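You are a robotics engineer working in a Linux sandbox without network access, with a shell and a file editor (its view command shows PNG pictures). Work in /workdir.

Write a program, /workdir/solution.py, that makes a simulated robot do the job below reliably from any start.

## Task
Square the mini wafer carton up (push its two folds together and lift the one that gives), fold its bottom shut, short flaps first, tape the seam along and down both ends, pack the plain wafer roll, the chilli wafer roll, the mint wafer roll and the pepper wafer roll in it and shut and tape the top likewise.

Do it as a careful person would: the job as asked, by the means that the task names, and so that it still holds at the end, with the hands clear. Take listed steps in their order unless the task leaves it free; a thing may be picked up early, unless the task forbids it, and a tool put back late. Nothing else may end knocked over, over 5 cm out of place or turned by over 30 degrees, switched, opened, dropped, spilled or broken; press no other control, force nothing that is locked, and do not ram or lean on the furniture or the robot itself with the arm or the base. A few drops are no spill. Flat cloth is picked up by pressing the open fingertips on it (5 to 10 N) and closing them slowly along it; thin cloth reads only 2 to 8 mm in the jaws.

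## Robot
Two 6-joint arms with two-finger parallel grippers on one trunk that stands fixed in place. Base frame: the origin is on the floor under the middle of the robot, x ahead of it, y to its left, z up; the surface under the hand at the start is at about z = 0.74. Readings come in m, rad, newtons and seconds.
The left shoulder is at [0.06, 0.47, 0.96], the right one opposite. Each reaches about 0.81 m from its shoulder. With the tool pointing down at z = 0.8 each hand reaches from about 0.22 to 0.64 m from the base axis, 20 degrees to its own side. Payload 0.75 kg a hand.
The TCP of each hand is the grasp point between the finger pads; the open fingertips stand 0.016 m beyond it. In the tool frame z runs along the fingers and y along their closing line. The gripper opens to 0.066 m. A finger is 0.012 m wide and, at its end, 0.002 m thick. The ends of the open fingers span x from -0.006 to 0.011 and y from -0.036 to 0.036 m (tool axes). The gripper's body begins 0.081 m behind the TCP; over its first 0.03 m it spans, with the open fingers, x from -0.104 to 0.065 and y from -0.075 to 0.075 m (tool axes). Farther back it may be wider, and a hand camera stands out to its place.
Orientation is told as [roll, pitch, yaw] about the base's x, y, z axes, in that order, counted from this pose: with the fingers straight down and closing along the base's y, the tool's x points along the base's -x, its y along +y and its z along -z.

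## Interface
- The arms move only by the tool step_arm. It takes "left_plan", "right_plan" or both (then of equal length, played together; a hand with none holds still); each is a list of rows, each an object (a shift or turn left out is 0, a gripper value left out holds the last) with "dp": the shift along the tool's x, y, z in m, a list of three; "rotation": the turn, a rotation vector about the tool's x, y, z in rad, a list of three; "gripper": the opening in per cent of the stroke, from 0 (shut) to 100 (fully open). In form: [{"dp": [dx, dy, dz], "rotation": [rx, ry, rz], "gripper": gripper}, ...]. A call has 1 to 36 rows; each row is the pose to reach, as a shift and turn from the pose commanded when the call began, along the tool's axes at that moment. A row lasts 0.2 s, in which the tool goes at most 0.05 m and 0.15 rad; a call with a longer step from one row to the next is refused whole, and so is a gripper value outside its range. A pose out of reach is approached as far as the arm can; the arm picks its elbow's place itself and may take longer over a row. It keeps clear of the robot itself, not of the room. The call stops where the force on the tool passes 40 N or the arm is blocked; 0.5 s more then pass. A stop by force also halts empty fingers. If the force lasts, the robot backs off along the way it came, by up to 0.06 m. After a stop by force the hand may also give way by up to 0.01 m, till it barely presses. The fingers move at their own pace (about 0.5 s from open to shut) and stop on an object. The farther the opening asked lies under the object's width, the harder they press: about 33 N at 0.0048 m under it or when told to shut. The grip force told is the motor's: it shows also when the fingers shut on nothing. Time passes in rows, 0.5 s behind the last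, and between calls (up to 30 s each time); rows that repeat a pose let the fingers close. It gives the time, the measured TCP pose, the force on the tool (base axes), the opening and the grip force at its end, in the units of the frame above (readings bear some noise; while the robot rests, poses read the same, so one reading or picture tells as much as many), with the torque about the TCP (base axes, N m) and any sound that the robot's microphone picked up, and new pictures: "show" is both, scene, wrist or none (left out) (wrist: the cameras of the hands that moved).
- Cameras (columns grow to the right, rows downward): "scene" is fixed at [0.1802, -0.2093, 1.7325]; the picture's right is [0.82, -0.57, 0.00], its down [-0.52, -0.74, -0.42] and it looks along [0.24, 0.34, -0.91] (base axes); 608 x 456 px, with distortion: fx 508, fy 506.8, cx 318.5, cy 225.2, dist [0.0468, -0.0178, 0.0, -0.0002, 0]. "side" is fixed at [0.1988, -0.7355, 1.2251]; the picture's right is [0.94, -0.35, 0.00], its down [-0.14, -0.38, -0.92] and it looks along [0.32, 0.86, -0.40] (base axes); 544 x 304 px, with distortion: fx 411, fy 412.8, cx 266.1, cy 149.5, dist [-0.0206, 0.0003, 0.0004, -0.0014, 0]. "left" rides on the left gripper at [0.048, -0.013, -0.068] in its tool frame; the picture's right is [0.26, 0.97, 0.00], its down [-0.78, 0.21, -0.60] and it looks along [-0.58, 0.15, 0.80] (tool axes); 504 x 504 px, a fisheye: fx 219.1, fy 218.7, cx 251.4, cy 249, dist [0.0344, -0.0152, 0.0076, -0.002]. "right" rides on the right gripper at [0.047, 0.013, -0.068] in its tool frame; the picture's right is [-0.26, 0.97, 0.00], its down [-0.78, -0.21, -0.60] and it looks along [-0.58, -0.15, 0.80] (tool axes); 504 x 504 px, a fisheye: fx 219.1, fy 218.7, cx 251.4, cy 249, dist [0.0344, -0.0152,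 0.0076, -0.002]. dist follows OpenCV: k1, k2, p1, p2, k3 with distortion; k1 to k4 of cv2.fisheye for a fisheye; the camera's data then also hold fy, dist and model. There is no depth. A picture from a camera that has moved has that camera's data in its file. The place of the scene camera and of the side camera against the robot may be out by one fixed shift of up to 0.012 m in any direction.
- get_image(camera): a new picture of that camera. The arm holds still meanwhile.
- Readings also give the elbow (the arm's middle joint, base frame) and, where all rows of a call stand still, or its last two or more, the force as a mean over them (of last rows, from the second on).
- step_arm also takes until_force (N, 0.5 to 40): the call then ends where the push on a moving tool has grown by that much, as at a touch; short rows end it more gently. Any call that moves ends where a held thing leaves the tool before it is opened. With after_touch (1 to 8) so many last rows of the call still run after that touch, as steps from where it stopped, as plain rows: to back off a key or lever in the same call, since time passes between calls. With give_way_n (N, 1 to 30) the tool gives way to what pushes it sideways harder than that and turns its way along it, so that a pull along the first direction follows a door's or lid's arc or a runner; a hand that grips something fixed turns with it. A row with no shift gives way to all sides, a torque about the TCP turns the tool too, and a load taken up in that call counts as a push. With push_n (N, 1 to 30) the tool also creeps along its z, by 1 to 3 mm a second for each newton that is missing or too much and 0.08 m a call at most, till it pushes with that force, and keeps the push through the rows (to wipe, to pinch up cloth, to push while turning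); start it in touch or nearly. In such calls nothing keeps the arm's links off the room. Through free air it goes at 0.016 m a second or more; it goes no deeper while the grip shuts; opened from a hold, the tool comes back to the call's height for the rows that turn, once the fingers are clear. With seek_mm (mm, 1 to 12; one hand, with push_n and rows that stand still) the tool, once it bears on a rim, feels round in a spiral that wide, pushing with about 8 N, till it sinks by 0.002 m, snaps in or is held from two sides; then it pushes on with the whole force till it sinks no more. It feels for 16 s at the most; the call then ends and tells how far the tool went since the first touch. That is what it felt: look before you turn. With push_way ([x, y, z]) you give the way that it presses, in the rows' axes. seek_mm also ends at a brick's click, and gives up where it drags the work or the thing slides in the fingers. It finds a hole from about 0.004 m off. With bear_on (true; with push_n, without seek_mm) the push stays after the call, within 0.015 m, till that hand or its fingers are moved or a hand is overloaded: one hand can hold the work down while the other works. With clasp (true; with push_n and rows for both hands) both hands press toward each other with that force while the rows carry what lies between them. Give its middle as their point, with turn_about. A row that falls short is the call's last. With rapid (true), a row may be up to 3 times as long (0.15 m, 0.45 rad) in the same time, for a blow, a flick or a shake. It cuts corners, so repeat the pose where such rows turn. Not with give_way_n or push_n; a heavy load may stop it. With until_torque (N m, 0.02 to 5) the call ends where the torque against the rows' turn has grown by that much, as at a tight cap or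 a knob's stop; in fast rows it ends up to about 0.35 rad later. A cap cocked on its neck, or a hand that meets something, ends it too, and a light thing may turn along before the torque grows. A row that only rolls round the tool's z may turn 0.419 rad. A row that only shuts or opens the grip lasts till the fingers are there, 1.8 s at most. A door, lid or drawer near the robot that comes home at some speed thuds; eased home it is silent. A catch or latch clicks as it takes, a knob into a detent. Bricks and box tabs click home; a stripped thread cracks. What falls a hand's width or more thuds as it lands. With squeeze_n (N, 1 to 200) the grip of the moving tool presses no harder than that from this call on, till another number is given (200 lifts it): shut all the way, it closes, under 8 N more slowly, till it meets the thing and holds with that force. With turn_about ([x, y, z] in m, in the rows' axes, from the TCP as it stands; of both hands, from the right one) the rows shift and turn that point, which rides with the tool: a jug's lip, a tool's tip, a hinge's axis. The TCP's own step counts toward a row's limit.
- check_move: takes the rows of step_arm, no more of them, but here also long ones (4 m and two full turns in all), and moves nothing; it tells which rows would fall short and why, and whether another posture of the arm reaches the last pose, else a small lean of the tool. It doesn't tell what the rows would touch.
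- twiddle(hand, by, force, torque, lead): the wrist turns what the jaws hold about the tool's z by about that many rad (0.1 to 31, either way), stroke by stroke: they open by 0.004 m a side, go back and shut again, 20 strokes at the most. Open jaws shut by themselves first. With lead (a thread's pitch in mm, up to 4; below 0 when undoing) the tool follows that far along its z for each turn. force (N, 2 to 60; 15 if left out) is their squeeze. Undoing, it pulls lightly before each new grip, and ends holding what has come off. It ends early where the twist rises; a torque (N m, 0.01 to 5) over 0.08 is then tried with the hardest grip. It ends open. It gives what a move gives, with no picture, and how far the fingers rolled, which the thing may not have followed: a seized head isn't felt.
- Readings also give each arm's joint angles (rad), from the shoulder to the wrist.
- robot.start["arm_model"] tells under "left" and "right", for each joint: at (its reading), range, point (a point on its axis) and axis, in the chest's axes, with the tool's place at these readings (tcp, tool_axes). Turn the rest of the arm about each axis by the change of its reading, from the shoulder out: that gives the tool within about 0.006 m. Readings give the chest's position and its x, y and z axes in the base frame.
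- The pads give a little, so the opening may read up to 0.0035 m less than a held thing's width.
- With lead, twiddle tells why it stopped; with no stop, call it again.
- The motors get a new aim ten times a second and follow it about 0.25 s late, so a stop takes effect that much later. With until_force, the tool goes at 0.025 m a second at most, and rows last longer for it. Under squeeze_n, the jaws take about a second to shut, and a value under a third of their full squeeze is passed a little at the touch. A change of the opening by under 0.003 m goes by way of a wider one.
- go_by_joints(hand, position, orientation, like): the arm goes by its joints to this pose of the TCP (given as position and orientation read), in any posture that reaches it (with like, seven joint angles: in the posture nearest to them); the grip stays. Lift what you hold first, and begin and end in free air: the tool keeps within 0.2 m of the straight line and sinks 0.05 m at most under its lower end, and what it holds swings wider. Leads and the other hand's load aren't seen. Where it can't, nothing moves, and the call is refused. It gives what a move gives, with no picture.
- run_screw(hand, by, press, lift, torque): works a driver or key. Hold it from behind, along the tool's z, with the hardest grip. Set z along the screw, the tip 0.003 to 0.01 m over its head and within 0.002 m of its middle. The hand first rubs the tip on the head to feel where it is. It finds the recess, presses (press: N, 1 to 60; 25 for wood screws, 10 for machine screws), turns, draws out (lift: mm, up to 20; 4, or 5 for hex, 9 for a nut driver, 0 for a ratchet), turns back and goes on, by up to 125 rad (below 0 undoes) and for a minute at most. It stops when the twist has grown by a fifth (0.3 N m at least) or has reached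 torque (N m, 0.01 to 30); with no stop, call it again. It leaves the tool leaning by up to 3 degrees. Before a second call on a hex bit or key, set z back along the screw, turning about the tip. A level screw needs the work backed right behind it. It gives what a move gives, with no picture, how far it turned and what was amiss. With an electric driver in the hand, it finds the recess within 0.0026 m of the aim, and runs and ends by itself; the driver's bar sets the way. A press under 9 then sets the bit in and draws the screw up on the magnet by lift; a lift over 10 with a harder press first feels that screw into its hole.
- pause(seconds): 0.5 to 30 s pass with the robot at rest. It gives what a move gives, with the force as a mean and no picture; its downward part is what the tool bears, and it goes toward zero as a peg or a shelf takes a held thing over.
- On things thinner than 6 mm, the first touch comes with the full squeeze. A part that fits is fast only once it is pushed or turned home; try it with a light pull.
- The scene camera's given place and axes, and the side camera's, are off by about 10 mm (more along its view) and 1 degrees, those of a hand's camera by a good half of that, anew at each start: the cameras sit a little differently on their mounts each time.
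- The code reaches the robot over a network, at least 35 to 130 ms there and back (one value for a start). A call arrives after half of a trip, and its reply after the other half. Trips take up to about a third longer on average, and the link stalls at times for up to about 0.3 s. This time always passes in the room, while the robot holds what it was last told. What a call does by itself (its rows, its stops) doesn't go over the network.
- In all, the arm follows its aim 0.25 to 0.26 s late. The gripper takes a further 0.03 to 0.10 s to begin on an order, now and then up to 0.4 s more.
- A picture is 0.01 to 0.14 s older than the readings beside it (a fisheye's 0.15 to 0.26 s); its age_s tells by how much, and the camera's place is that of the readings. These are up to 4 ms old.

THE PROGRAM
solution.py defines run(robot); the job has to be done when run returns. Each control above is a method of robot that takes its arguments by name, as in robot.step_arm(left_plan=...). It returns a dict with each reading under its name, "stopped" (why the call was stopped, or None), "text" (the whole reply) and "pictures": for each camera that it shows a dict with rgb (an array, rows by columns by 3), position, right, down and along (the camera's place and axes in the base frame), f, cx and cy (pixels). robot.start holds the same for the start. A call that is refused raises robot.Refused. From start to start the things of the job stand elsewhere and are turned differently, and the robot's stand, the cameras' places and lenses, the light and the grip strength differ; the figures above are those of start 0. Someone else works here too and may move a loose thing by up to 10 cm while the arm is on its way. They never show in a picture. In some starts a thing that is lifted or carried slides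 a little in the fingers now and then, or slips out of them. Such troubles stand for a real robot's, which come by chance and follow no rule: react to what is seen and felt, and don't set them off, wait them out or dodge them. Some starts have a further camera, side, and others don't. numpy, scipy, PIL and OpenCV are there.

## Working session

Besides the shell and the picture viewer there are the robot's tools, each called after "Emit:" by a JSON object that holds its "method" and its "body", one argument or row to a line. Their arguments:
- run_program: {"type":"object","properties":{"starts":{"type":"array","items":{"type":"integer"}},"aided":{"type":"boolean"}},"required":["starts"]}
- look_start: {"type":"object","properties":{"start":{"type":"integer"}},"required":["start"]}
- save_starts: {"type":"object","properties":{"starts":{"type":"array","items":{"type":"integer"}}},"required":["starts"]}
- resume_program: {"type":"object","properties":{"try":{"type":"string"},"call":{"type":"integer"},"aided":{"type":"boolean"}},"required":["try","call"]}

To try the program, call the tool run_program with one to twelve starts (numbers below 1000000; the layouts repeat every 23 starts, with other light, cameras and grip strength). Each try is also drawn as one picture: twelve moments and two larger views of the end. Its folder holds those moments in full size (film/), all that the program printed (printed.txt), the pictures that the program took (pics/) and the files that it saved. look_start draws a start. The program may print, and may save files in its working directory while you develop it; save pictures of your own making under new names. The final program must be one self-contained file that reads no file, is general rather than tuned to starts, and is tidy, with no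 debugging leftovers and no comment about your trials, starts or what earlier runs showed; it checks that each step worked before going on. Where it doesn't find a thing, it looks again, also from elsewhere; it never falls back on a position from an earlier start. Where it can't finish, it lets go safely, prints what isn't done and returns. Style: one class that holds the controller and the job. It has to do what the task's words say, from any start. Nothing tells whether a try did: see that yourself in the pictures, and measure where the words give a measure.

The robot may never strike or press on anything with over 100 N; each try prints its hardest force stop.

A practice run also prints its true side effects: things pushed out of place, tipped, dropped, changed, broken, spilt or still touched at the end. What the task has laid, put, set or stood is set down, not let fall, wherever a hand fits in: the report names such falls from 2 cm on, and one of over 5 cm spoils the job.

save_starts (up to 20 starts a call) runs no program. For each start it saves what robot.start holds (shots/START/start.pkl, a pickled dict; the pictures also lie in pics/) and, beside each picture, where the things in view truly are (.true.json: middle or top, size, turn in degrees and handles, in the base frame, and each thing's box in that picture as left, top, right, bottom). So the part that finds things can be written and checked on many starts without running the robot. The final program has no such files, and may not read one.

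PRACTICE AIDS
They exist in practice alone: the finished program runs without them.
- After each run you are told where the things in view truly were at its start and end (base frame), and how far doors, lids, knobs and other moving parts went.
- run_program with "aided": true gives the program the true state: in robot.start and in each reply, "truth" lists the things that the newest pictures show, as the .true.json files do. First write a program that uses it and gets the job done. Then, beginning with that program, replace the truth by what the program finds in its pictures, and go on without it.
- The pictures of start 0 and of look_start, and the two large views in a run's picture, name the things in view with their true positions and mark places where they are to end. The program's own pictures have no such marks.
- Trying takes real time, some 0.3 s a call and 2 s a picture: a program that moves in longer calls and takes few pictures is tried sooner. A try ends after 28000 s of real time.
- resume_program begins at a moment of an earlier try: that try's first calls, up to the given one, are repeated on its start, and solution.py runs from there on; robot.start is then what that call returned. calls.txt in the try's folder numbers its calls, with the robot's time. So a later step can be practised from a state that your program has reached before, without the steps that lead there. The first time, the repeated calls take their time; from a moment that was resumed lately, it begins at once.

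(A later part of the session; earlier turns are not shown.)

```bash
cd /workdir && for s in 3 0; do echo "=== $s"; cut -c1-190 runs/085_start$s/notes.txt; done; grep -E "square_up|slide" runs/085_start3/moves.txt | cut -c1-170
```

```text
=== 3
#38 box 478,-18 yaw 84 roll 0 sh 2 fl 0,0,0,0 fit 0.96 || wall 2 bot 0/0/0/-0 top 0/0/0/-0 c=475,-17,746
== finding the things #38 t=97
#41 approach 0.002 1.000
#48 box 342,-93 yaw 97 roll 0 sh 2 fl 0,0,0,0 fit 0.99 || wall 2 bot ?/0/0/0 top 0/?/0/0 c=342,-92,746 yaw -83 tilt 0
#51 approach 0.001 0.915
#68 box 342,-80 yaw 97 roll 0 sh 2 fl 0,0,0,0 fit 0.99 || wall 2 bot ?/0/0/-0 top ?/0/0/-0 c=342,-78,746 yaw -83 tilt 0
#71 approach 0.001 0.965
#99 box 342,-80 yaw 97 roll 0 sh 2 fl 0,0,0,0 fit 0.10,0.09,0.20,0.17 || wall 33 bot 1/0/0/1 top -0/-0/0/1 c=329,54,795 yaw -92 tilt 13
=== 0
#38 box 445,-7 yaw 76 roll 0 sh 2 fl 0,0,0,0 fit 1.00 || wall 2 bot 0/?/0/-0 top 0/0/0/-0 c=450,-6,746
== finding the things #38 t=100
#41 approach 0.001 0.987
#48 box 355,-40 yaw 86 roll 0 sh 2 fl 0,0,0,0 fit 0.99 || wall 2 bot 0/0/0/0 top ?/0/0/-0 c=361,-41,746
#51 approach 0.001 0.856
#69 box 359,25 yaw 85 roll 0 sh 88 fl 0,0,0,0 fit 0.87,0.86,0.16 || wall 87 bot ?/0/0/0 top ?/0/0/-0 c=365,24,816 yaw -95 tilt 0
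#72 approach 0.001 0.693
#82 box 368,-49 yaw 90 roll 90 sh 87 fl 0,0,0,0 fit 0.75,0.29 || wall 87 bot 0/0/0/0 top ?/?/0/-0 c=374,-49,854 yaw -90 tilt 90
== squaring the carton up #82 t=183
#85 approach 0.001 0.792
#91 box 370,-49 yaw 90 roll 90 sh 88 fl 0,0,56,56 fit 0.84,0.71,0.67,0.56 || wall 88 bot 0/0/58/58 top ?/?/0/-0 c=376,-50,854 yaw -90 tilt 90
== creasing the short bottom flaps #91 t=199
#94 approach 0.001 0.800
#105 box 413,-59 yaw 77 roll 90 sh 89 fl 91,34,90,90 fit 0.72 || wall 89 bot 15/34/83/87 top -11/?/0/-0 c=420,-60,853 yaw -103 tilt 90
#113 box 418,-57 yaw 74 roll 90 sh 88 fl 41,51,87,87 fit 0.78 || wall 89 bot 15/51/86/88 top ?/?/0/-0 c=425,-57,854 yaw -106 tilt 90
== shutting the bottom flaps #113 t=258
#116 approach 0.001 0.568
#122 box 385,-90 yaw 144 roll 90 sh 89 fl 16,50,87,87 fit 0.88 || wall 89 bot 15/51/86/88 top -1/1/?/? c=391,-90,854 yaw -36 tilt 90
== turning the carton #122 t=277
#126 gun 0.001 0.942
#131 held 0.430 0.168 0.028 0.075 -28.626 -0.603 179.628
#134 approach 0.001 0.861
#138 held 0.835 0.183 0.034 0.043 -15.034 1.886 180.084
#147 held 0.677 0.188 0.036 0.038 -12.194 3.444 179.326
#166 box 302,-25 yaw 167 roll 90 sh 91 fl 15,50,87,87 fit 0.55,0.18,0.52,0.76 || wall 91 bot 15/51/88/86 top ?/-0/?/-0 c=309,-24,854 yaw -13 tilt 90
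#169 approach 0.001 0.752
#175 box 385,-89 yaw 143 roll 90 sh 92 fl 16,50,87,87 fit 0.90 || wall 91 bot 15/50/88/86 top ?/-0/0/? c=392,-89,854 yaw -37 tilt 90
== turning the carton #175 t=395
#179 gun 0.000 0.915
#184 held 0.334 0.168 0.024 0.073 -26.705 -1.212 178.505
#197 box 386,-89 yaw 143 roll 90 sh 91 fl 16,50,87,87 fit 0.84 || wall 91 bot 15/50/88/86 top ?/-0/?/-0 c=392,-89,854 yaw -37 tilt 90
== turning the carton #197 t=442
#201 gun 0.001 0.920
#206 held 0.447 0.169 0.028 0.077 -28.616 -0.606 181.218
#209 approach 0.001 0.828
#213 held 0.718 0.181 0.032 0.057 -19.238 0.785 180.519
#222 held 0.683 0.185 0.033 0.057 -18.465 1.885 179.385
#240 rips 16 0.019 [0, 0, 0, 0, 0, 0, 0, 0, 0, 0, 0, 0] 0 snap 0 (0.2286, 0.05, 25)
#260 box 301,-11 yaw 167 roll 90 sh 92 fl 16,52,87,87 fit 0.34,0.18,0.53,0.55 || wall 92 bot 15/51/88/86 top ?/2/0/-0 c=308,-12,854 yaw -13 tilt 90
#42 slide_flat |l 489,109,752 e=-1,-2,3 F=-0,0,4 g=0/26 |r 463,-147,751 e=-2,1,2 F=-2,-2,10 g=0/26 
#43 slide_flat |l 488,109,749 e=-2,-2,0 F=1,0,17 g=0/26 |r 463,-147,752 e=-1,1,3 F=-1,-2,19 g=0/26 
#44 slide_flat |l 329,35,750 e=5,5,1 F=5,-1,5 g=0/26 |r 349,-229,752 e=2,0,3 F=5,2,5 g=0/26 
#45 slide_flat |l 324,30,829 e=0,0,-0 F=1,0,-2 g=0/26 |r 348,-230,830 e=2,-0,1 F=-1,0,-3 g=0/26 
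#52 square_up |l 317,111,759 e=-1,2,-2 F=0,0,2 g=3/0 |r 367,-295,761 e=0,-0,-1 F=0,2,1 g=2/0 
#53 square_up |l 316,113,743 e=-2,3,0 F=-5,10,16 g=4/2 |r 364,-295,744 e=-2,-0,-1 F=-2,-1,3 g=2/0 
#54 square_up |r 366,-276,746 e=2,1,1 F=-2,-1,1 g=2/0 
#55 square_up |l 316,113,741 e=-2,4,-1 F=-10,22,18 g=2/0 |r 366,-273,746 e=2,4,1 F=-0,-13,1 g=0/0 
#56 square_up |r 367,-273,745 e=2,4,3 F=-0,-18,6 g=0/0 
#57 square_up |r 365,-271,777 e=1,3,2 F=2,-15,-2 g=0/0 
#58 square_up |r 368,-265,814 e=0,0,0 F=0,-1,1 g=2/0  STOP stopped in row 7 (left hand): the force on the tool passed its limit a
#72 square_up |l 316,132,765 e=-0,10,4 F=0,-1,1 g=2/0 |r 369,-284,762 e=1,-3,1 F=1,0,1 g=3/0 
#73 square_up |l 312,135,742 e=-4,13,-1 F=-3,3,6 g=2/0 |r 368,-283,746 e=0,-1,0 F=-2,-1,2 g=3/0 
#74 square_up |r 366,-263,745 e=1,0,-0 F=-1,-1,1 g=3/0 
#75 square_up |l 314,131,743 e=-2,9,1 F=-4,10,4 g=1/0 |r 365,-255,747 e=-0,8,1 F=-0,-9,1 g=2/0 
#76 square_up |r 366,-255,745 e=0,8,4 F=-2,-11,5 g=2/0 
#77 square_up |r 365,-252,779 e=0,8,4 F=0,-7,-2 g=2/0 
#78 square_up |r 350,-166,878 e=-4,5,-0 F=-3,-7,1 g=18/0 
#79 square_up |r 351,-171,876 e=-3,1,-2 F=-1,-9,20 g=18/0 
#80 square_up |l 310,182,855 e=0,10,3 F=2,-2,-3 g=2/0 
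#81 square_up |r 338,-125,860 e=-8,-12,-24 F=-3,-9,8 g=18/0 
#82 square_up |r 343,-82,876 e=2,-8,2 F=-8,-22,21 g=17/0 
#83 square_up |r 346,-77,879 e=0,0,0 F=1,-1,-0 g=19/0  STOP stopped in row 4 (right hand): the force on the tool passed its limit 
```

```bash
cd /workdir && for s in 5 9; do echo "=== $s"; cut -c1-190 runs/085_start$s/notes.txt; done
```

```text
=== 5
#38 box 295,-18 yaw 102 roll 0 sh 2 fl 0,0,0,0 fit 0.99 || wall 2 bot 0/0/0/? top 0/0/0/? c=294,-15,746 yaw -79 tilt 0
== finding the things #38 t=98
#41 approach 0.002 0.957
#48 box 350,-59 yaw 85 roll 0 sh 2 fl 0,0,0,0 fit 0.99 || wall 2 bot 0/0/0/? top 0/0/0/? c=350,-56,746 yaw -94 tilt 0
#51 approach 0.001 0.800
#69 box 355,11 yaw 85 roll 0 sh 86 fl 0,0,0,0 fit 0.86,0.87,0.15 || wall 86 bot 0/0/0/0 top 0/0/0/-0 c=354,13,816 yaw -95 tilt 0
#72 approach 0.002 0.818
#82 box 369,-46 yaw 90 roll 90 sh 86 fl 0,0,0,0 fit 0.70,0.20,0.40,0.22 || wall 87 bot 0/0/0/0 top ?/?/0/-0 c=366,-44,854 yaw -90 tilt 90
== squaring the carton up #82 t=178
#85 approach 0.001 0.829
#91 box 371,-46 yaw 89 roll 90 sh 87 fl 0,0,56,56 fit 0.78,0.65,0.59,0.52 || wall 88 bot 0/0/56/57 top ?/?/0/-0 c=368,-43,854 yaw -91 tilt 90
== creasing the short bottom flaps #91 t=197
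#94 approach 0.000 0.667
#105 box 384,-47 yaw 83 roll 90 sh 91 fl 88,33,90,90 fit 0.90 || wall 92 bot 90/33/90/90 top 0/1/?/-0 c=381,-44,854 yaw -97 tilt 90
#113 box 383,-46 yaw 83 roll 90 sh 89 fl 54,51,87,87 fit 0.73 || wall 90 bot 52/52/87/87 top ?/1/0/-0 c=381,-42,854 yaw -97 tilt 90
== shutting the bottom flaps #113 t=253
#116 approach 0.001 0.843
#122 box 384,-93 yaw 144 roll 90 sh 90 fl 52,53,87,87 fit 0.77 || wall 90 bot 52/52/87/87 top 0/1/?/-0 c=382,-90,854 yaw -36 tilt 90
== turning the carton #122 t=272
#126 gun 0.001 0.894
#131 held 0.787 0.127 0.031 0.154 -51.916 0.708 179.230
#134 approach 0.001 0.781
#138 held 0.828 0.128 0.032 0.153 -51.612 0.776 178.976
#145 held 0.771 0.129 0.031 0.154 -51.772 0.339 179.528
#159 rips 10 0.014 [1, 1, 0, 1, 3, 3, 0, 0, 0, 1, 1] 11 snap 1 (0.2086, -0.02, 38)
#170 box 384,-92 yaw 143 roll 90 sh 90 fl 81,83,90,90 fit 0.71,0.64 || wall 90 bot 90/90/90/90 top 1/1/0/-0 c=382,-90,854 yaw -36 tilt 90
#173 approach 0.003 0.689
#179 box 381,-36 yaw 91 roll 90 sh 89 fl 83,87,90,90 fit 0.73 || wall 90 bot 90/90/90/90 top ?/1/0/-0 c=380,-33,854 yaw -89 tilt 90
== turning the carton #179 t=403
#182 bare [[2.0, -124.0, -48.0]]
#185 bare [[2.0, -124.0, -48.0]]
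#188 bare [[2.0, -124.0, -48.0]]
#191 approach 0.001 0.807
#197 box 382,-95 yaw 144 roll 90 sh 90 fl 82,84,90,90 fit 0.69,0.69,0.73 || wall 90 bot 90/90/90/90 top 1/1/?/-0 c=381,-92,854 yaw -36 tilt 90
== turning the carton #197 t=428
#201 gun 0.001 0.859
#206 held 0.793 0.130 0.031 0.154 -51.389 0.564 179.274
#209 approach 0.013 0.471
#211 box 380,-93 yaw 144 roll 90 sh 90 fl 83,81,90,90 fit 0.60,0.61,0.61,0.60 || wall 90 bot 90/90/90/90 top ?/1/0/? c=381,-92,854 yaw -36 tilt 90
#213 approach 0.011 0.471
#215 box 381,-94 yaw 144 roll 90 sh 90 fl 83,81,90,90 fit 0.58,0.59,0.58,0.59 || wall 90 bot 90/90/90/90 top ?/1/0/? c=381,-92,854 yaw -36 tilt 90
#217 approach 0.012 0.490
#219 box 380,-94 yaw 144 roll 90 sh 90 fl 83,81,90,90 fit 0.58,0.61,0.59,0.59 || wall 90 bot 90/90/90/90 top ?/1/0/? c=381,-92,854 yaw -36 tilt 90
#232 box 383,-95 yaw 144 roll 90 sh 90 fl 80,82,90,90 fit 0.69,0.64,0.69,0.69 || wall 90 bot 90/90/90/90 top 1/1/0/-0 c=381,-92,854 yaw -36 tilt 90
== turning the carton #232 t=502
#236 gun 0.001 0.877
#249 box 383,-95 yaw 144 roll 90 sh 90 fl 81,82,90,90 fit 0.71 || wall 90 bot 90/90/90/90 top 1/1/0/-0 c=381,-92,854 yaw -36 tilt 90
=== 9
#38 box 361,-36 yaw 91 roll 0 sh 2 fl 0,0,0,0 fit 0.97 || wall 2 bot ?/0/0/-0 top 0/0/0/-0 c=365,-40,746
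== finding the things #38 t=98
#41 approach 0.003 0.995
#48 box 353,-49 yaw 86 roll 0 sh 2 fl 0,0,0,0 fit 1.00 || wall 2 bot 0/0/0/0 top ?/0/0/-0 c=358,-53,746
#51 approach 0.001 0.981
#69 box 358,15 yaw 85 roll 0 sh 87 fl 0,0,0,0 fit 0.95,0.94,0.15 || wall 87 bot ?/0/0/0 top 0/0/0/-0 c=364,12,816 yaw -96 tilt 0
#72 approach 0.001 0.706
#82 box 368,-48 yaw 91 roll 90 sh 86 fl 0,0,0,0 fit 0.76,0.26 || wall 86 bot 0/0/0/0 top ?/0/0/-0 c=372,-53,854 yaw -90 tilt 90
== squaring the carton up #82 t=177
#85 approach 0.001 0.829
#91 box 369,-49 yaw 90 roll 90 sh 88 fl 0,0,56,56 fit 0.77,0.65,0.64,0.54 || wall 88 bot -0/-0/58/58 top ?/-0/0/-0 c=372,-54,854 yaw -90 tilt 90
== creasing the short bottom flaps #91 t=192
#94 approach 0.002 0.714
#105 box 409,-60 yaw 78 roll 90 sh 89 fl 95,32,90,90 fit 0.78 || wall 89 bot 14/32/83/86 top -10/?/0/-0 c=415,-64,853 yaw -103 tilt 90
#113 box 414,-56 yaw 73 roll 90 sh 88 fl 15,52,87,87 fit 0.83 || wall 89 bot 14/51/86/88 top ?/1/0/-0 c=420,-60,854 yaw -107 tilt 90
#116 approach 0.002 0.834
#127 box 418,-50 yaw 74 roll 90 sh 88 fl 91,55,90,90 fit 0.95 || wall 88 bot 90/53/90/90 top -2/2/?/-0 c=423,-54,854 yaw -107 tilt 90
#135 box 417,-48 yaw 73 roll 90 sh 88 fl 55,54,87,87 fit 0.76 || wall 88 bot 53/53/88/88 top ?/1/0/-0 c=422,-52,854 yaw -108 tilt 90
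== shutting the bottom flaps #135 t=308
#138 approach 0.003 0.841
#144 box 383,-91 yaw 145 roll 90 sh 88 fl 52,53,87,87 fit 0.76 || wall 88 bot 53/52/88/88 top -0/?/?/-0 c=388,-94,854 yaw -36 tilt 90
== turning the carton #144 t=326
#148 gun 0.001 0.976
#153 held 0.815 0.136 0.031 0.143 -49.649 0.192 179.287
#156 approach 0.003 0.964
#160 held 0.862 0.137 0.031 0.144 -49.391 0.527 179.060
#168 held 0.807 0.138 0.029 0.145 -49.550 -0.224 179.591
#181 rips 13 0.004 [1, 1, 1, 0, 3, 4, 0, 1, 0] 11 snap 1 (0.21860000000000002, -0.005, 33)
#192 box 382,-91 yaw 144 roll 90 sh 88 fl 78,80,90,90 fit 0.76,0.73 || wall 88 bot 90/90/90/90 top 1/0/?/-0 c=386,-95,854 yaw -36 tilt 90
#195 approach 0.002 0.728
#201 box 379,-38 yaw 92 roll 90 sh 89 fl 82,86,90,90 fit 0.73 || wall 88 bot 90/90/90/90 top ?/0/0/-0 c=382,-42,854 yaw -88 tilt 90
== turning the carton #201 t=459
#204 bare [[-5.0, 123.0, -48.0]]
#207 bare [[-5.0, 123.0, -48.0]]
#210 bare [[-5.0, 123.0, -48.0]]
#213 approach 0.001 0.818
#219 box 381,-95 yaw 145 roll 90 sh 88 fl 79,81,90,90 fit 0.72 || wall 88 bot 90/90/90/90 top 1/0/?/-0 c=384,-99,854 yaw -36 tilt 90
== turning the carton #219 t=484
#223 gun 0.002 0.957
#228 held 0.811 0.136 0.031 0.145 -49.741 0.305 179.158
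#231 approach 0.005 0.729
#235 held 0.855 0.137 0.031 0.145 -49.479 0.179 179.257
#241 held 0.813 0.137 0.030 0.146 -49.726 0.219 179.337
#255 rips 6 0.009 [1, 1, 0, 1, 3, 3, 0, 0, 1, 0] 10 snap 1 (0.21860000000000002, -0.005, 33)
#266 box 382,-97 yaw 145 roll 90 sh 88 fl 78,81,90,90 fit 0.79,0.76 || wall 88 bot 90/90/90/90 top 2/-0/?/-0 c=386,-102,854 yaw -36 tilt 90
#269 approach 0.002 0.752
#275 box 379,-38 yaw 93 roll 90 sh 89 fl 83,87,90,90 fit 0.78 || wall 88 bot 90/90/90/90 top ?/-0/0/-0 c=384,-42,854 yaw -88 tilt 90
== turning the carton #275 t=616
#278 bare [[-6.0, 123.0, -48.0]]
#281 bare [[-6.0, 123.0, -48.0]]
#284 bare [[-6.0, 123.0, -48.0]]
#287 approach 0.001 0.836
#293 box 381,-94 yaw 145 roll 90 sh 88 fl 80,81,90,90 fit 0.77 || wall 88 bot 90/90/90/90 top 1/-0/?/-0 c=385,-98,854 yaw -36 tilt 90
== turning the carton #293 t=641
#297 gun 0.001 0.956
#302 held 0.419 0.170 0.026 0.089 -32.180 -1.895 177.415
#305 approach 0.004 0.705
#309 held 0.804 0.181 0.031 0.076 -24.360 -0.293 178.817
#318 held 0.782 0.184 0.031 0.079 -25.301 0.370 179.021
#332 rips 16 0.009 [0, 2, 0, 1, 3, 5, 0, 0, 1, 0] 12 snap 1 (0.21860000000000002, -0.005, 33)
#343 box 383,-96 yaw 145 roll 90 sh 88 fl 78,81,90,90 fit 0.76,0.77 || wall 88 bot 90/90/90/90 top 1/-0/?/-0 c=386,-100,854 yaw -36 tilt 90
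#346 approach 0.002 0.742
#352 box 380,-38 yaw 93 roll 90 sh 89 fl 82,87,90,90 fit 0.73 || wall 88 bot 90/90/90/90 top ?/-0/0/-0 c=384,-42,854 yaw -88 tilt 90
== turning the carton #352 t=777
#355 bare [[-5.0, 123.0, -48.0]]
#358 bare [[-5.0, 123.0, -48.0]]
#361 bare [[-5.0, 123.0, -48.0]]
```

```bash
cd /workdir && wc -l src/*.py && cat src/0_head.py src/1_motion.py
```

```text
  191 src/0_head.py
  206 src/1_motion.py
  194 src/2_vision.py
  250 src/3_find.py
  154 src/4_square.py
   86 src/5_shut.py
  165 src/6_tape.py
   96 src/7_pack.py
   73 src/8_job.py
 1415 total
"""Square up the mini wafer carton, shut and tape its bottom, pack four rolls, shut and tape its top.

Lengths are in metres, forces in newtons, joint angles in radians and all other angles in degrees.
A pose is (position, axes); a row of a motion is (position, axes, jaw gap or None).
"""
import contextlib
import math

import cv2
import numpy as np
from scipy import sparse
from scipy.spatial.transform import Rotation

X, Y, Z = np.eye(3)
HANDS = ('left', 'right')
SIDE = {'left': 1, 'right': -1}
TABLE = 0.74

# The arms; the left one mirrors the right one.
SHOULDER = np.array([0.06, -0.47, 0.96])
MIRROR = np.diag([1.0, -1.0, 1.0])
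TOOL_DOWN = np.diag([-1.0, 1.0, -1.0])
UPPER_ARM, FOREARM, HAND, ELBOW_BEND = 0.3059, 0.3, 0.1997, 0.1974
JOINT_LOW = np.array([-3.054, -1.815, 0.035, -3.054, -1.832, -3.054])
JOINT_HIGH = np.array([3.054, 1.221, 3.106, 3.054, 2.199, 3.054])
JOINT_STIFFNESS = np.array([150.0, 230.0, 220.0, 55.0, 75.0, 10.0])
STROKE, TIP = 0.066, 0.016
FINGER = np.array([(x, y, 0.019) for x in (-0.006, 0.004) for y in (-0.002, 0.005)]
                  + [(x, y, -0.06) for x in (-0.028, 0.028) for y in (-0.001, 0.034)])
HAND_HULL = np.array(
    [(0, y, TIP) for y in (-0.035, 0, 0.035)] + [(x, y, -0.035) for x in (-0.012, 0.012) for y in (-0.048, 0.048)]
    + [(x, y, z) for x in (-0.028, 0.028) for y in (-0.075, -0.03, 0.03, 0.075) for z in (-0.081, -0.111)]
    + [(x, y, z) for x in (-0.104, -0.065) for y in (-0.022, 0.022) for z in (-0.096, -0.13)]
    + [(0.065, y, -0.066) for y in (-0.025, 0.025)]
    + [(x, y, -0.2) for x in (-0.035, 0.035) for y in (-0.035, 0.035)])
CALIBRATION_POSTURES = np.array([
    (-0.07, 0.44, 1.82, 1.02, 1.16, -1.89), (1.33, -0.23, 2.15, -0.96, 0.85, -2.74),
    (1.52, 0.97, 0.56, -0.65, 1.82, -0.33), (1.36, -0.01, 2.26, -1.29, 0.82, 0.33),
    (0.84, 1.03, 0.50, 0.61, 1.59, 1.85), (-0.01, 0.05, 2.11, 1.01, 1.28, 2.09),
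    (0.85, 0.20, 1.45, 0.30, 1.15, 0.60)])

# The carton: inner length and width, flap length, the card's thickness, and the hinges' heights over its middle.
LENGTH, WIDTH, FLAP, CARD = 0.24, 0.145, 0.073, 0.0036
LONG_HINGE, SHORT_HINGE = 0.041, 0.037
END = LENGTH / 2 + CARD
RIM, FLAT = 0.002, 10
FLAPS = ('near', 'far', 'left', 'right')
CLOSING_SITE, PACKING_SITE = (0.366, -0.05), (0.366, 0.015)
TAPING_SITE, TURNING_SITE = (0.383, -0.094, 144), (0.385, -0.04, 90)
ROLLS, ROLL_RADIUS = ('plain', 'chilli', 'mint', 'pepper'), 0.025

# Colours: the range of hue, and the saturations at which a pixel begins to count and counts in full.
COLOURS = {'card': (24, 100, 0.12, 0.26), 'red': (-30, 24, 0.14, 0.3), 'label': (26, 48, 0.45, 0.6),
           'plain': (50, 95, 0.55, 0.8), 'chilli': (-15, 24, 0.5, 0.9),
           'mint': (110, 175, 0.25, 0.55), 'pepper': (190, 260, 0.22, 0.45)}


def sin(angle):
    return math.sin(math.radians(angle))


def cos(angle):
    return math.cos(math.radians(angle))


def unit(vector):
    return np.asarray(vector, float) / np.linalg.norm(vector)


def heading(angle):
    return np.array([cos(angle), sin(angle), 0.0])


def rotation(vector):
    return Rotation.from_rotvec(vector).as_matrix()


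def rotation_vector(matrix):
    return Rotation.from_matrix(matrix).as_rotvec()


def turn(axis, angle):
    return rotation(unit(axis) * math.radians(angle))


def about_y(radians):
    c, s = math.cos(radians), math.sin(radians)
    return np.array([[c, 0, s], [0, 1, 0], [-s, 0, c]])


def about_z(radians):
    c, s = math.cos(radians), math.sin(radians)
    return np.array([[c, -s, 0], [s, c, 0], [0, 0, 1]])


def frame(along, x):
    """Tool axes with the fingers pointing `along` and the tool's x as near to `x` as can be."""
    along = unit(along)
    x = unit(x - along * (x @ along))
    return np.column_stack([x, np.cross(along, x), along])


def tip_at(point, axes, gap=None):
    return point - axes[:, 2] * TIP, axes, gap


def between(start, end, count):
    """`count` evenly spaced poses after `start`, the last one at `end`."""
    swing = rotation_vector(end[1] @ start[1].T)
    return [(start[0] + (end[0] - start[0]) * k / count, rotation(swing * k / count) @ start[1])
            for k in range(1, count + 1)]


def distance(a, b):
    """The shift (m) and the turn (rad) between two poses."""
    return np.linalg.norm(a[0] - b[0]), np.linalg.norm(rotation_vector(a[1] @ b[1].T))


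def forward(hand, q):
    elbow = SHOULDER + about_z(q[0]) @ about_y(q[1] + ELBOW_BEND)[:, 2] * UPPER_ARM
    forearm = about_z(q[0]) @ about_y(q[1] + q[2])
    axes = forearm @ about_z(q[3]) @ about_y(q[4]) @ about_z(q[5])
    position = elbow + forearm[:, 2] * FOREARM + axes[:, 2] * HAND
    return (MIRROR @ position, MIRROR @ axes @ MIRROR) if hand == 'left' else (position, axes)


def inverse(hand, pose, near=None):
    """The joint angles for a pose (those nearest to `near`, if given), or None beyond the arm's length."""
    position, axes = (MIRROR @ pose[0], MIRROR @ pose[1] @ MIRROR) if hand == 'left' else pose[:2]
    wrist = position - axes[:, 2] * HAND - SHOULDER
    bend = (wrist @ wrist - UPPER_ARM ** 2 - FOREARM ** 2) / (2 * UPPER_ARM * FOREARM)
    if abs(bend) > 1:
        return None
    elbow, waist = math.acos(bend), math.atan2(wrist[1], wrist[0])
    shoulder = (math.atan2(math.hypot(wrist[0], wrist[1]), wrist[2])
                - math.atan2(FOREARM * math.sin(elbow), UPPER_ARM + FOREARM * bend))
    rest = (about_z(waist) @ about_y(shoulder + elbow)).T @ axes
    q = np.array([waist, shoulder - ELBOW_BEND, elbow + ELBOW_BEND, math.atan2(rest[1, 2], rest[0, 2]),
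                  math.acos(np.clip(rest[2, 2], -1, 1)), math.atan2(rest[2, 1], -rest[2, 0])])
    if near is None:
        return q
    options = np.array([q, q * [1, 1, 1, 1, -1, 1] + [0, 0, 0, math.pi, 0, math.pi]])
    options = near + (options - near + math.pi) % math.tau - math.pi
    return options[np.abs(options - near).sum(axis=1).argmin()]


def jacobian(hand, q):
    position, axes = forward(hand, q)
    columns = []
    for nudge in np.eye(6) * 1e-5:
        moved, turned = forward(hand, q + nudge)
        spin = turned @ axes.T
        columns.append([*(moved - position), spin[2, 1], spin[0, 2], spin[1, 0]])
    return np.array(columns).T / 1e-5


def joint_lag(q, way):
    """How far the soft joints come to rest behind their command, having last moved `way` (-1 to 1)."""
    lever = UPPER_ARM * math.sin(q[1] + ELBOW_BEND) + 0.6 * FOREARM * math.sin(q[1] + q[2]) + 0.01
    rising = np.array([3.2, 1.2 - 14 * lever, 3.4, 3.0, 3.5, 3.3])
    falling = np.array([-2.9, -15 - 82 * lever, -13.6, -3.0, -3.7, -3.3])
    return (rising + falling + way * (rising - falling)) / 2000


def ramp(values, low, high):
    return np.clip((values - low) / (high - low), 0, 1)


def slab(centre, *half_edges):
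    """The corners of a block."""
    corners = np.array([centre], float)
    for edge in half_edges:
        corners = np.vstack([corners + edge, corners - edge])
    return corners


def disc(centre, first, second, half_height):
    """Points round both rims of a cylinder."""
    angles = np.linspace(0, math.tau, 24, endpoint=False)[:, None]
    rim = centre + np.cos(angles) * first + np.sin(angles) * second
    return np.vstack([rim + half_height, rim - half_height])


# The tape gun in its own frame: handle, roll, hub and the tape's run to the roller.
GUN_PARTS = [(slab((X + Y) * 0.001, X * 0.065, Y * 0.0105, Z * 0.015), 'red'),
             (disc(np.array([0.125, 0.0275, 0]), X * 0.054, Y * 0.054, Z * 0.025), 'card'),
             (disc(np.array([0.125, 0.0275, 0.025]), X * 0.0355, Y * 0.0355, Z * 0.001), 'red'),
             (slab(np.array([0.198, 0.003, 0]), np.array([0.024, -0.046, 0]), Z * 0.025), 'card')]
ROLLER, ROLLER_RADIUS, GUN_GRASP, GUN_WEIGHT = np.array([0.23, -0.03, 0]), 0.015, 0.04, 3.4


class CartonJob:
    """The arms' controller, the vision and the job. A step that fails raises RuntimeError."""

    def __init__(self, robot):
        self.robot = robot
        self.reply = robot.start
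        self.offset = {hand: np.zeros(6) for hand in HANDS}
        self.sent, self.aim, self.joints, self.way, self.push, self.anchored = {}, {}, {}, {}, {}, {}
        self.told_mount = {}
        for hand in HANDS:
            self.take_over(hand)
            position, axes = self.read_pose(hand)
            place, view = self.told_camera(robot.start['pictures'][hand])
            self.told_mount[hand] = axes.T @ (place - position), axes.T @ view
        self.mount = dict(self.told_mount)
        self.white = {}
        self.load = {hand: np.zeros((0, 3)) for hand in HANDS}
        self.sounds = ''
        self.leaflet_foot = 0.62
        self.box = None
        self.gun = self.gun_place = self.held = None
        self.rolls, self.packed = {}, {}
        self.taped = False

    # ------------------------------------------------------------------ moving the arms

    def read_pose(self, hand):
        axes = Rotation.from_euler('xyz', self.reply[hand + '_orientation']).as_matrix() @ TOOL_DOWN
        return np.array(self.reply[hand + '_position']), axes

    def read_joints(self, hand):
        return np.delete(np.array(self.reply[hand + '_joint angles']), 2)

    def pose(self, hand):
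        """Where the tool truly is."""
        return forward(hand, self.read_joints(hand) + self.offset[hand])

    def gap(self, hand):
        return self.reply[hand + '_finger_gap']

    def holding(self, hand):
        return len(self.load[hand]) > 0

    def take_over(self, hand):
        """Go on from where the arm stands; its command is unknown until it next goes by its joints."""
        self.sent[hand], self.aim[hand] = self.read_pose(hand), self.pose(hand)
        self.joints[hand] = self.read_joints(hand)
        self.way[hand], self.push[hand], self.anchored[hand] = np.zeros(6), np.zeros(3), False

    def solve(self, hand, pose, near=None, margin=0.0):
        """The joint readings that truly put the tool at a pose, or None if it is out of reach."""
        q = inverse(hand, pose, None if near is None else near + self.offset[hand])
        if q is None:
            return None
        q = q - self.offset[hand]
        return q if min((q - JOINT_LOW).min(), (JOINT_HIGH - q).min()) >= margin else None

    def call(self, control, **arguments):
        try:
            self.reply = getattr(self.robot, control)(**arguments)
        except self.robot.Refused as refusal:
            raise RuntimeError(f'the robot refused a move ({refusal})') from refusal
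        self.sounds += ' '.join(line for line in self.reply['text'].split('\n') if 'heard' in line)

    def commands(self, hand, track, push, rise):
        """For each row: the command that makes up for the joints' lag and adds the push, and the arm's state."""
        q, way, rows = self.joints[hand], self.way[hand], []
        for k, row in enumerate(track):
            goal = self.solve(hand, row, q)
            if goal is None or np.abs(goal - q).max() > 0.8:
                raise RuntimeError(f'the {hand} arm does not reach {np.round(row[0], 3)}')
            way, q = np.clip(way + (goal - q) / 0.002, -1, 1), goal
            force = self.push[hand] + (push - self.push[hand]) * min(1, (k + 1) / rise)
            give = jacobian(hand, q)[:3].T @ force / JOINT_STIFFNESS if force.any() else 0
            rows.append((forward(hand, q + joint_lag(q, way) + give), row[:2], q, way, row[2]))
        return rows

    def play(self, tracks, push=None, rise=None, hold=1, **options):
        """Run one list of rows for each hand. `push` (a force for each hand) builds up over `rise` rows and stays."""
        count = max(map(len, tracks.values()))
        push = {hand: np.array((push or {}).get(hand, self.push[hand]), float) for hand in tracks}
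        plans = {hand: self.commands(hand, track + track[-1:] * (count + hold - len(track)), push[hand], rise or count)
                 for hand, track in tracks.items()}
        rows, last = [], dict(self.sent)
        for k in range(count + hold):
            spans = np.array([distance(last[hand], plan[k][0]) for hand, plan in plans.items()])
            pieces = max(1, math.ceil((spans / (0.049, 0.147)).max()))
            lines = {hand: between(last[hand], plan[k][0], pieces) for hand, plan in plans.items()}
            rows += [{hand: (lines[hand][j], *plans[hand][k][1:]) for hand in plans} for j in range(pieces)]
            last = {hand: plan[k][0] for hand, plan in plans.items()}
        self.push.update(push)
        for first in range(0, len(rows), 36):
            chunk, arguments = rows[first:first + 36], dict(options)
            for hand in plans:
                position, axes = self.sent[hand]
                arguments[hand + '_plan'] = [
                    {'dp': (axes.T @ (command[0] - position)).tolist(),
                     'rotation': rotation_vector(axes.T @ command[1]).tolist(),
                     **({} if gap is None else {'gripper': float(np.clip(100 * gap / STROKE, 0, 100))})}
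                    for command, *_, gap in (row[hand] for row in chunk)]
            self.call('step_arm', **arguments)
            for hand in plans:
                self.sent[hand], self.aim[hand], self.joints[hand], self.way[hand] = chunk[-1][hand][:4]
            if self.reply['stopped']:
                for hand in plans:
                    self.take_over(hand)
                raise RuntimeError(self.reply['stopped'])

    def move(self, goals, speed=0.025, spin=0.1, rows=1, **options):
        """Straight lines through one row, or a list of rows, for each hand; `speed` and `spin` are per row."""
        goals = {hand: goal if isinstance(goal, list) else [goal] for hand, goal in goals.items()}
        tracks, last = {hand: [] for hand in goals}, dict(self.aim)
        for k in range(max(map(len, goals.values()))):
            leg = {hand: goal[min(k, len(goal) - 1)] for hand, goal in goals.items()}
            spans = np.array([distance(last[hand], row) for hand, row in leg.items()])
            count = max(rows, math.ceil((spans / (speed, spin)).max() - 1e-6))
            for hand, row in leg.items():
                tracks[hand] += [(*pose, row[2]) for pose in between(last[hand], row, count)]
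            last = leg
        self.play(tracks, **options)

    def shift(self, shifts, **options):
        self.move({hand: (self.aim[hand][0] + by, self.aim[hand][1], None) for hand, by in shifts.items()}, **options)

    def sweep(self, row_at, keys, rows, hands=HANDS, **options):
        """Follow `row_at(hand, *key)` while the key glides through `keys`, in `rows` rows from each to the next."""
        keys = np.array(keys, float)
        steps = [a + (b - a) * k / rows for a, b in zip(keys, keys[1:]) for k in range(1, rows + 1)]
        self.play({hand: [row_at(hand, *key) for key in [keys[0]] + steps] for hand in hands}, **options)

    def grip(self, hand, gap, **options):
        self.play({hand: [(*self.aim[hand], gap)]}, hold=3, **options)

    def press(self, push, rows=4):
        self.play({hand: [(*self.aim[hand], None)] * rows for hand in push}, push=push, hold=2)

    def release(self, shifts, **options):
        self.shift(shifts, push=dict.fromkeys(shifts, np.zeros(3)), rise=1, **options)

    def clearance(self, hand, pose):
        """How far a hand and its load keep from the table's things, the deck, the leaflet and the other hand."""
        points = pose[0] + np.vstack([HAND_HULL, self.load[hand]]) @ pose[1].T
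        x, _, z = points.T
        other = self.aim['left' if hand == 'right' else 'right']
        room = [z - 0.8, np.maximum(x - 0.165, z - 0.835), (self.leaflet_foot - x) * sin(60) + (z - TABLE) * cos(60),
                np.linalg.norm(points - other[0] + other[1][:, 2] * 0.08, axis=1) - 0.11]
        if self.box is not None:
            centre, axes = self.box_frame(self.box)
            corners = (np.vstack(self.box_slabs(self.box)) - centre) @ axes
            local = (points - centre) @ axes
            room.append(np.maximum(corners.min(axis=0) - local, local - corners.max(axis=0)).max(axis=1))
        return np.array([part.min() for part in room])

    def route(self, hand, goal):
        """Joint postures that lead to the goal's through free air."""
        start = self.joints[hand]

        def room(q):
            return self.clearance(hand, forward(hand, q + self.offset[hand]))

        def free(a, b):
            needed = np.minimum(0.025, np.minimum(room(a), room(b)) - 0.003)
            shares = np.linspace(0, 1, 3 + int(np.abs(b - a).max() / 0.05))[1:-1]
            return all((room(a + (b - a) * share) >= needed).all() for share in shares)

        def raised(q, height):
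            position, axes = forward(hand, q + self.offset[hand])
            lifted = self.solve(hand, (position + Z * height, axes), q, 0.02)
            return q - [0, 2 * height, 0, 0, 0, 0] if lifted is None else lifted

        rest = self.solve(hand, self.rest_pose(hand))
        detours = [[]] + [[raised(start, a), raised(goal, b)][(a == 0):2 - (b == 0)] for a, b in (
            (0, 0.05), (0.05, 0), (0.05, 0.05), (0, 0.11), (0.11, 0), (0.11, 0.11), (0.18, 0.18))]
        detours += [[rest], [raised(start, 0.08), rest, raised(goal, 0.08)], [raised(start, 0.2), rest, raised(goal, 0.2)]]
        for detour in detours:
            stops = [start, *detour, goal]
            if all(free(a, b) for a, b in zip(stops, stops[1:])):
                return stops
        raise RuntimeError(f'the {hand} arm finds no free way')

    def travel(self, goals, hold=1):
        """Go through free air to a row for each hand."""
        tracks = {}
        for hand, row in goals.items():
            goal = self.solve(hand, row)
            if goal is None:
                raise RuntimeError(f'the {hand} arm does not reach {np.round(row[0], 3)}')
            stops, tracks[hand] = self.route(hand, goal), []
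            for a, b in zip(stops, stops[1:]):
                shift, swing = distance(forward(hand, a), forward(hand, b))
                count = math.ceil(max(shift / 0.04, swing / 0.13, np.abs(b - a).max() / 0.17, 1))
                tracks[hand] += [(*forward(hand, a + (b - a) * k / count + self.offset[hand]), row[2])
                                 for k in range(1, count + 1)]
        self.play(tracks, push={hand: self.push[hand] * self.holding(hand) for hand in goals}, hold=hold)
        for hand in goals:
            if not self.anchored[hand]:
                q = self.joints[hand]
                position, axes = self.sent[hand] = forward(hand, q + joint_lag(q, self.way[hand]))
                self.call('go_by_joints', hand=hand, position=position.tolist(), like=np.insert(q, 2, 0).tolist(),
                          orientation=Rotation.from_matrix(axes @ TOOL_DOWN).as_euler('xyz').tolist())
                self.anchored[hand] = not self.reply['stopped']

    @staticmethod
    def rest_pose(hand, gap=None):
        return np.array([0.3, SIDE[hand] * 0.42, 1.05]), TOOL_DOWN, gap
```

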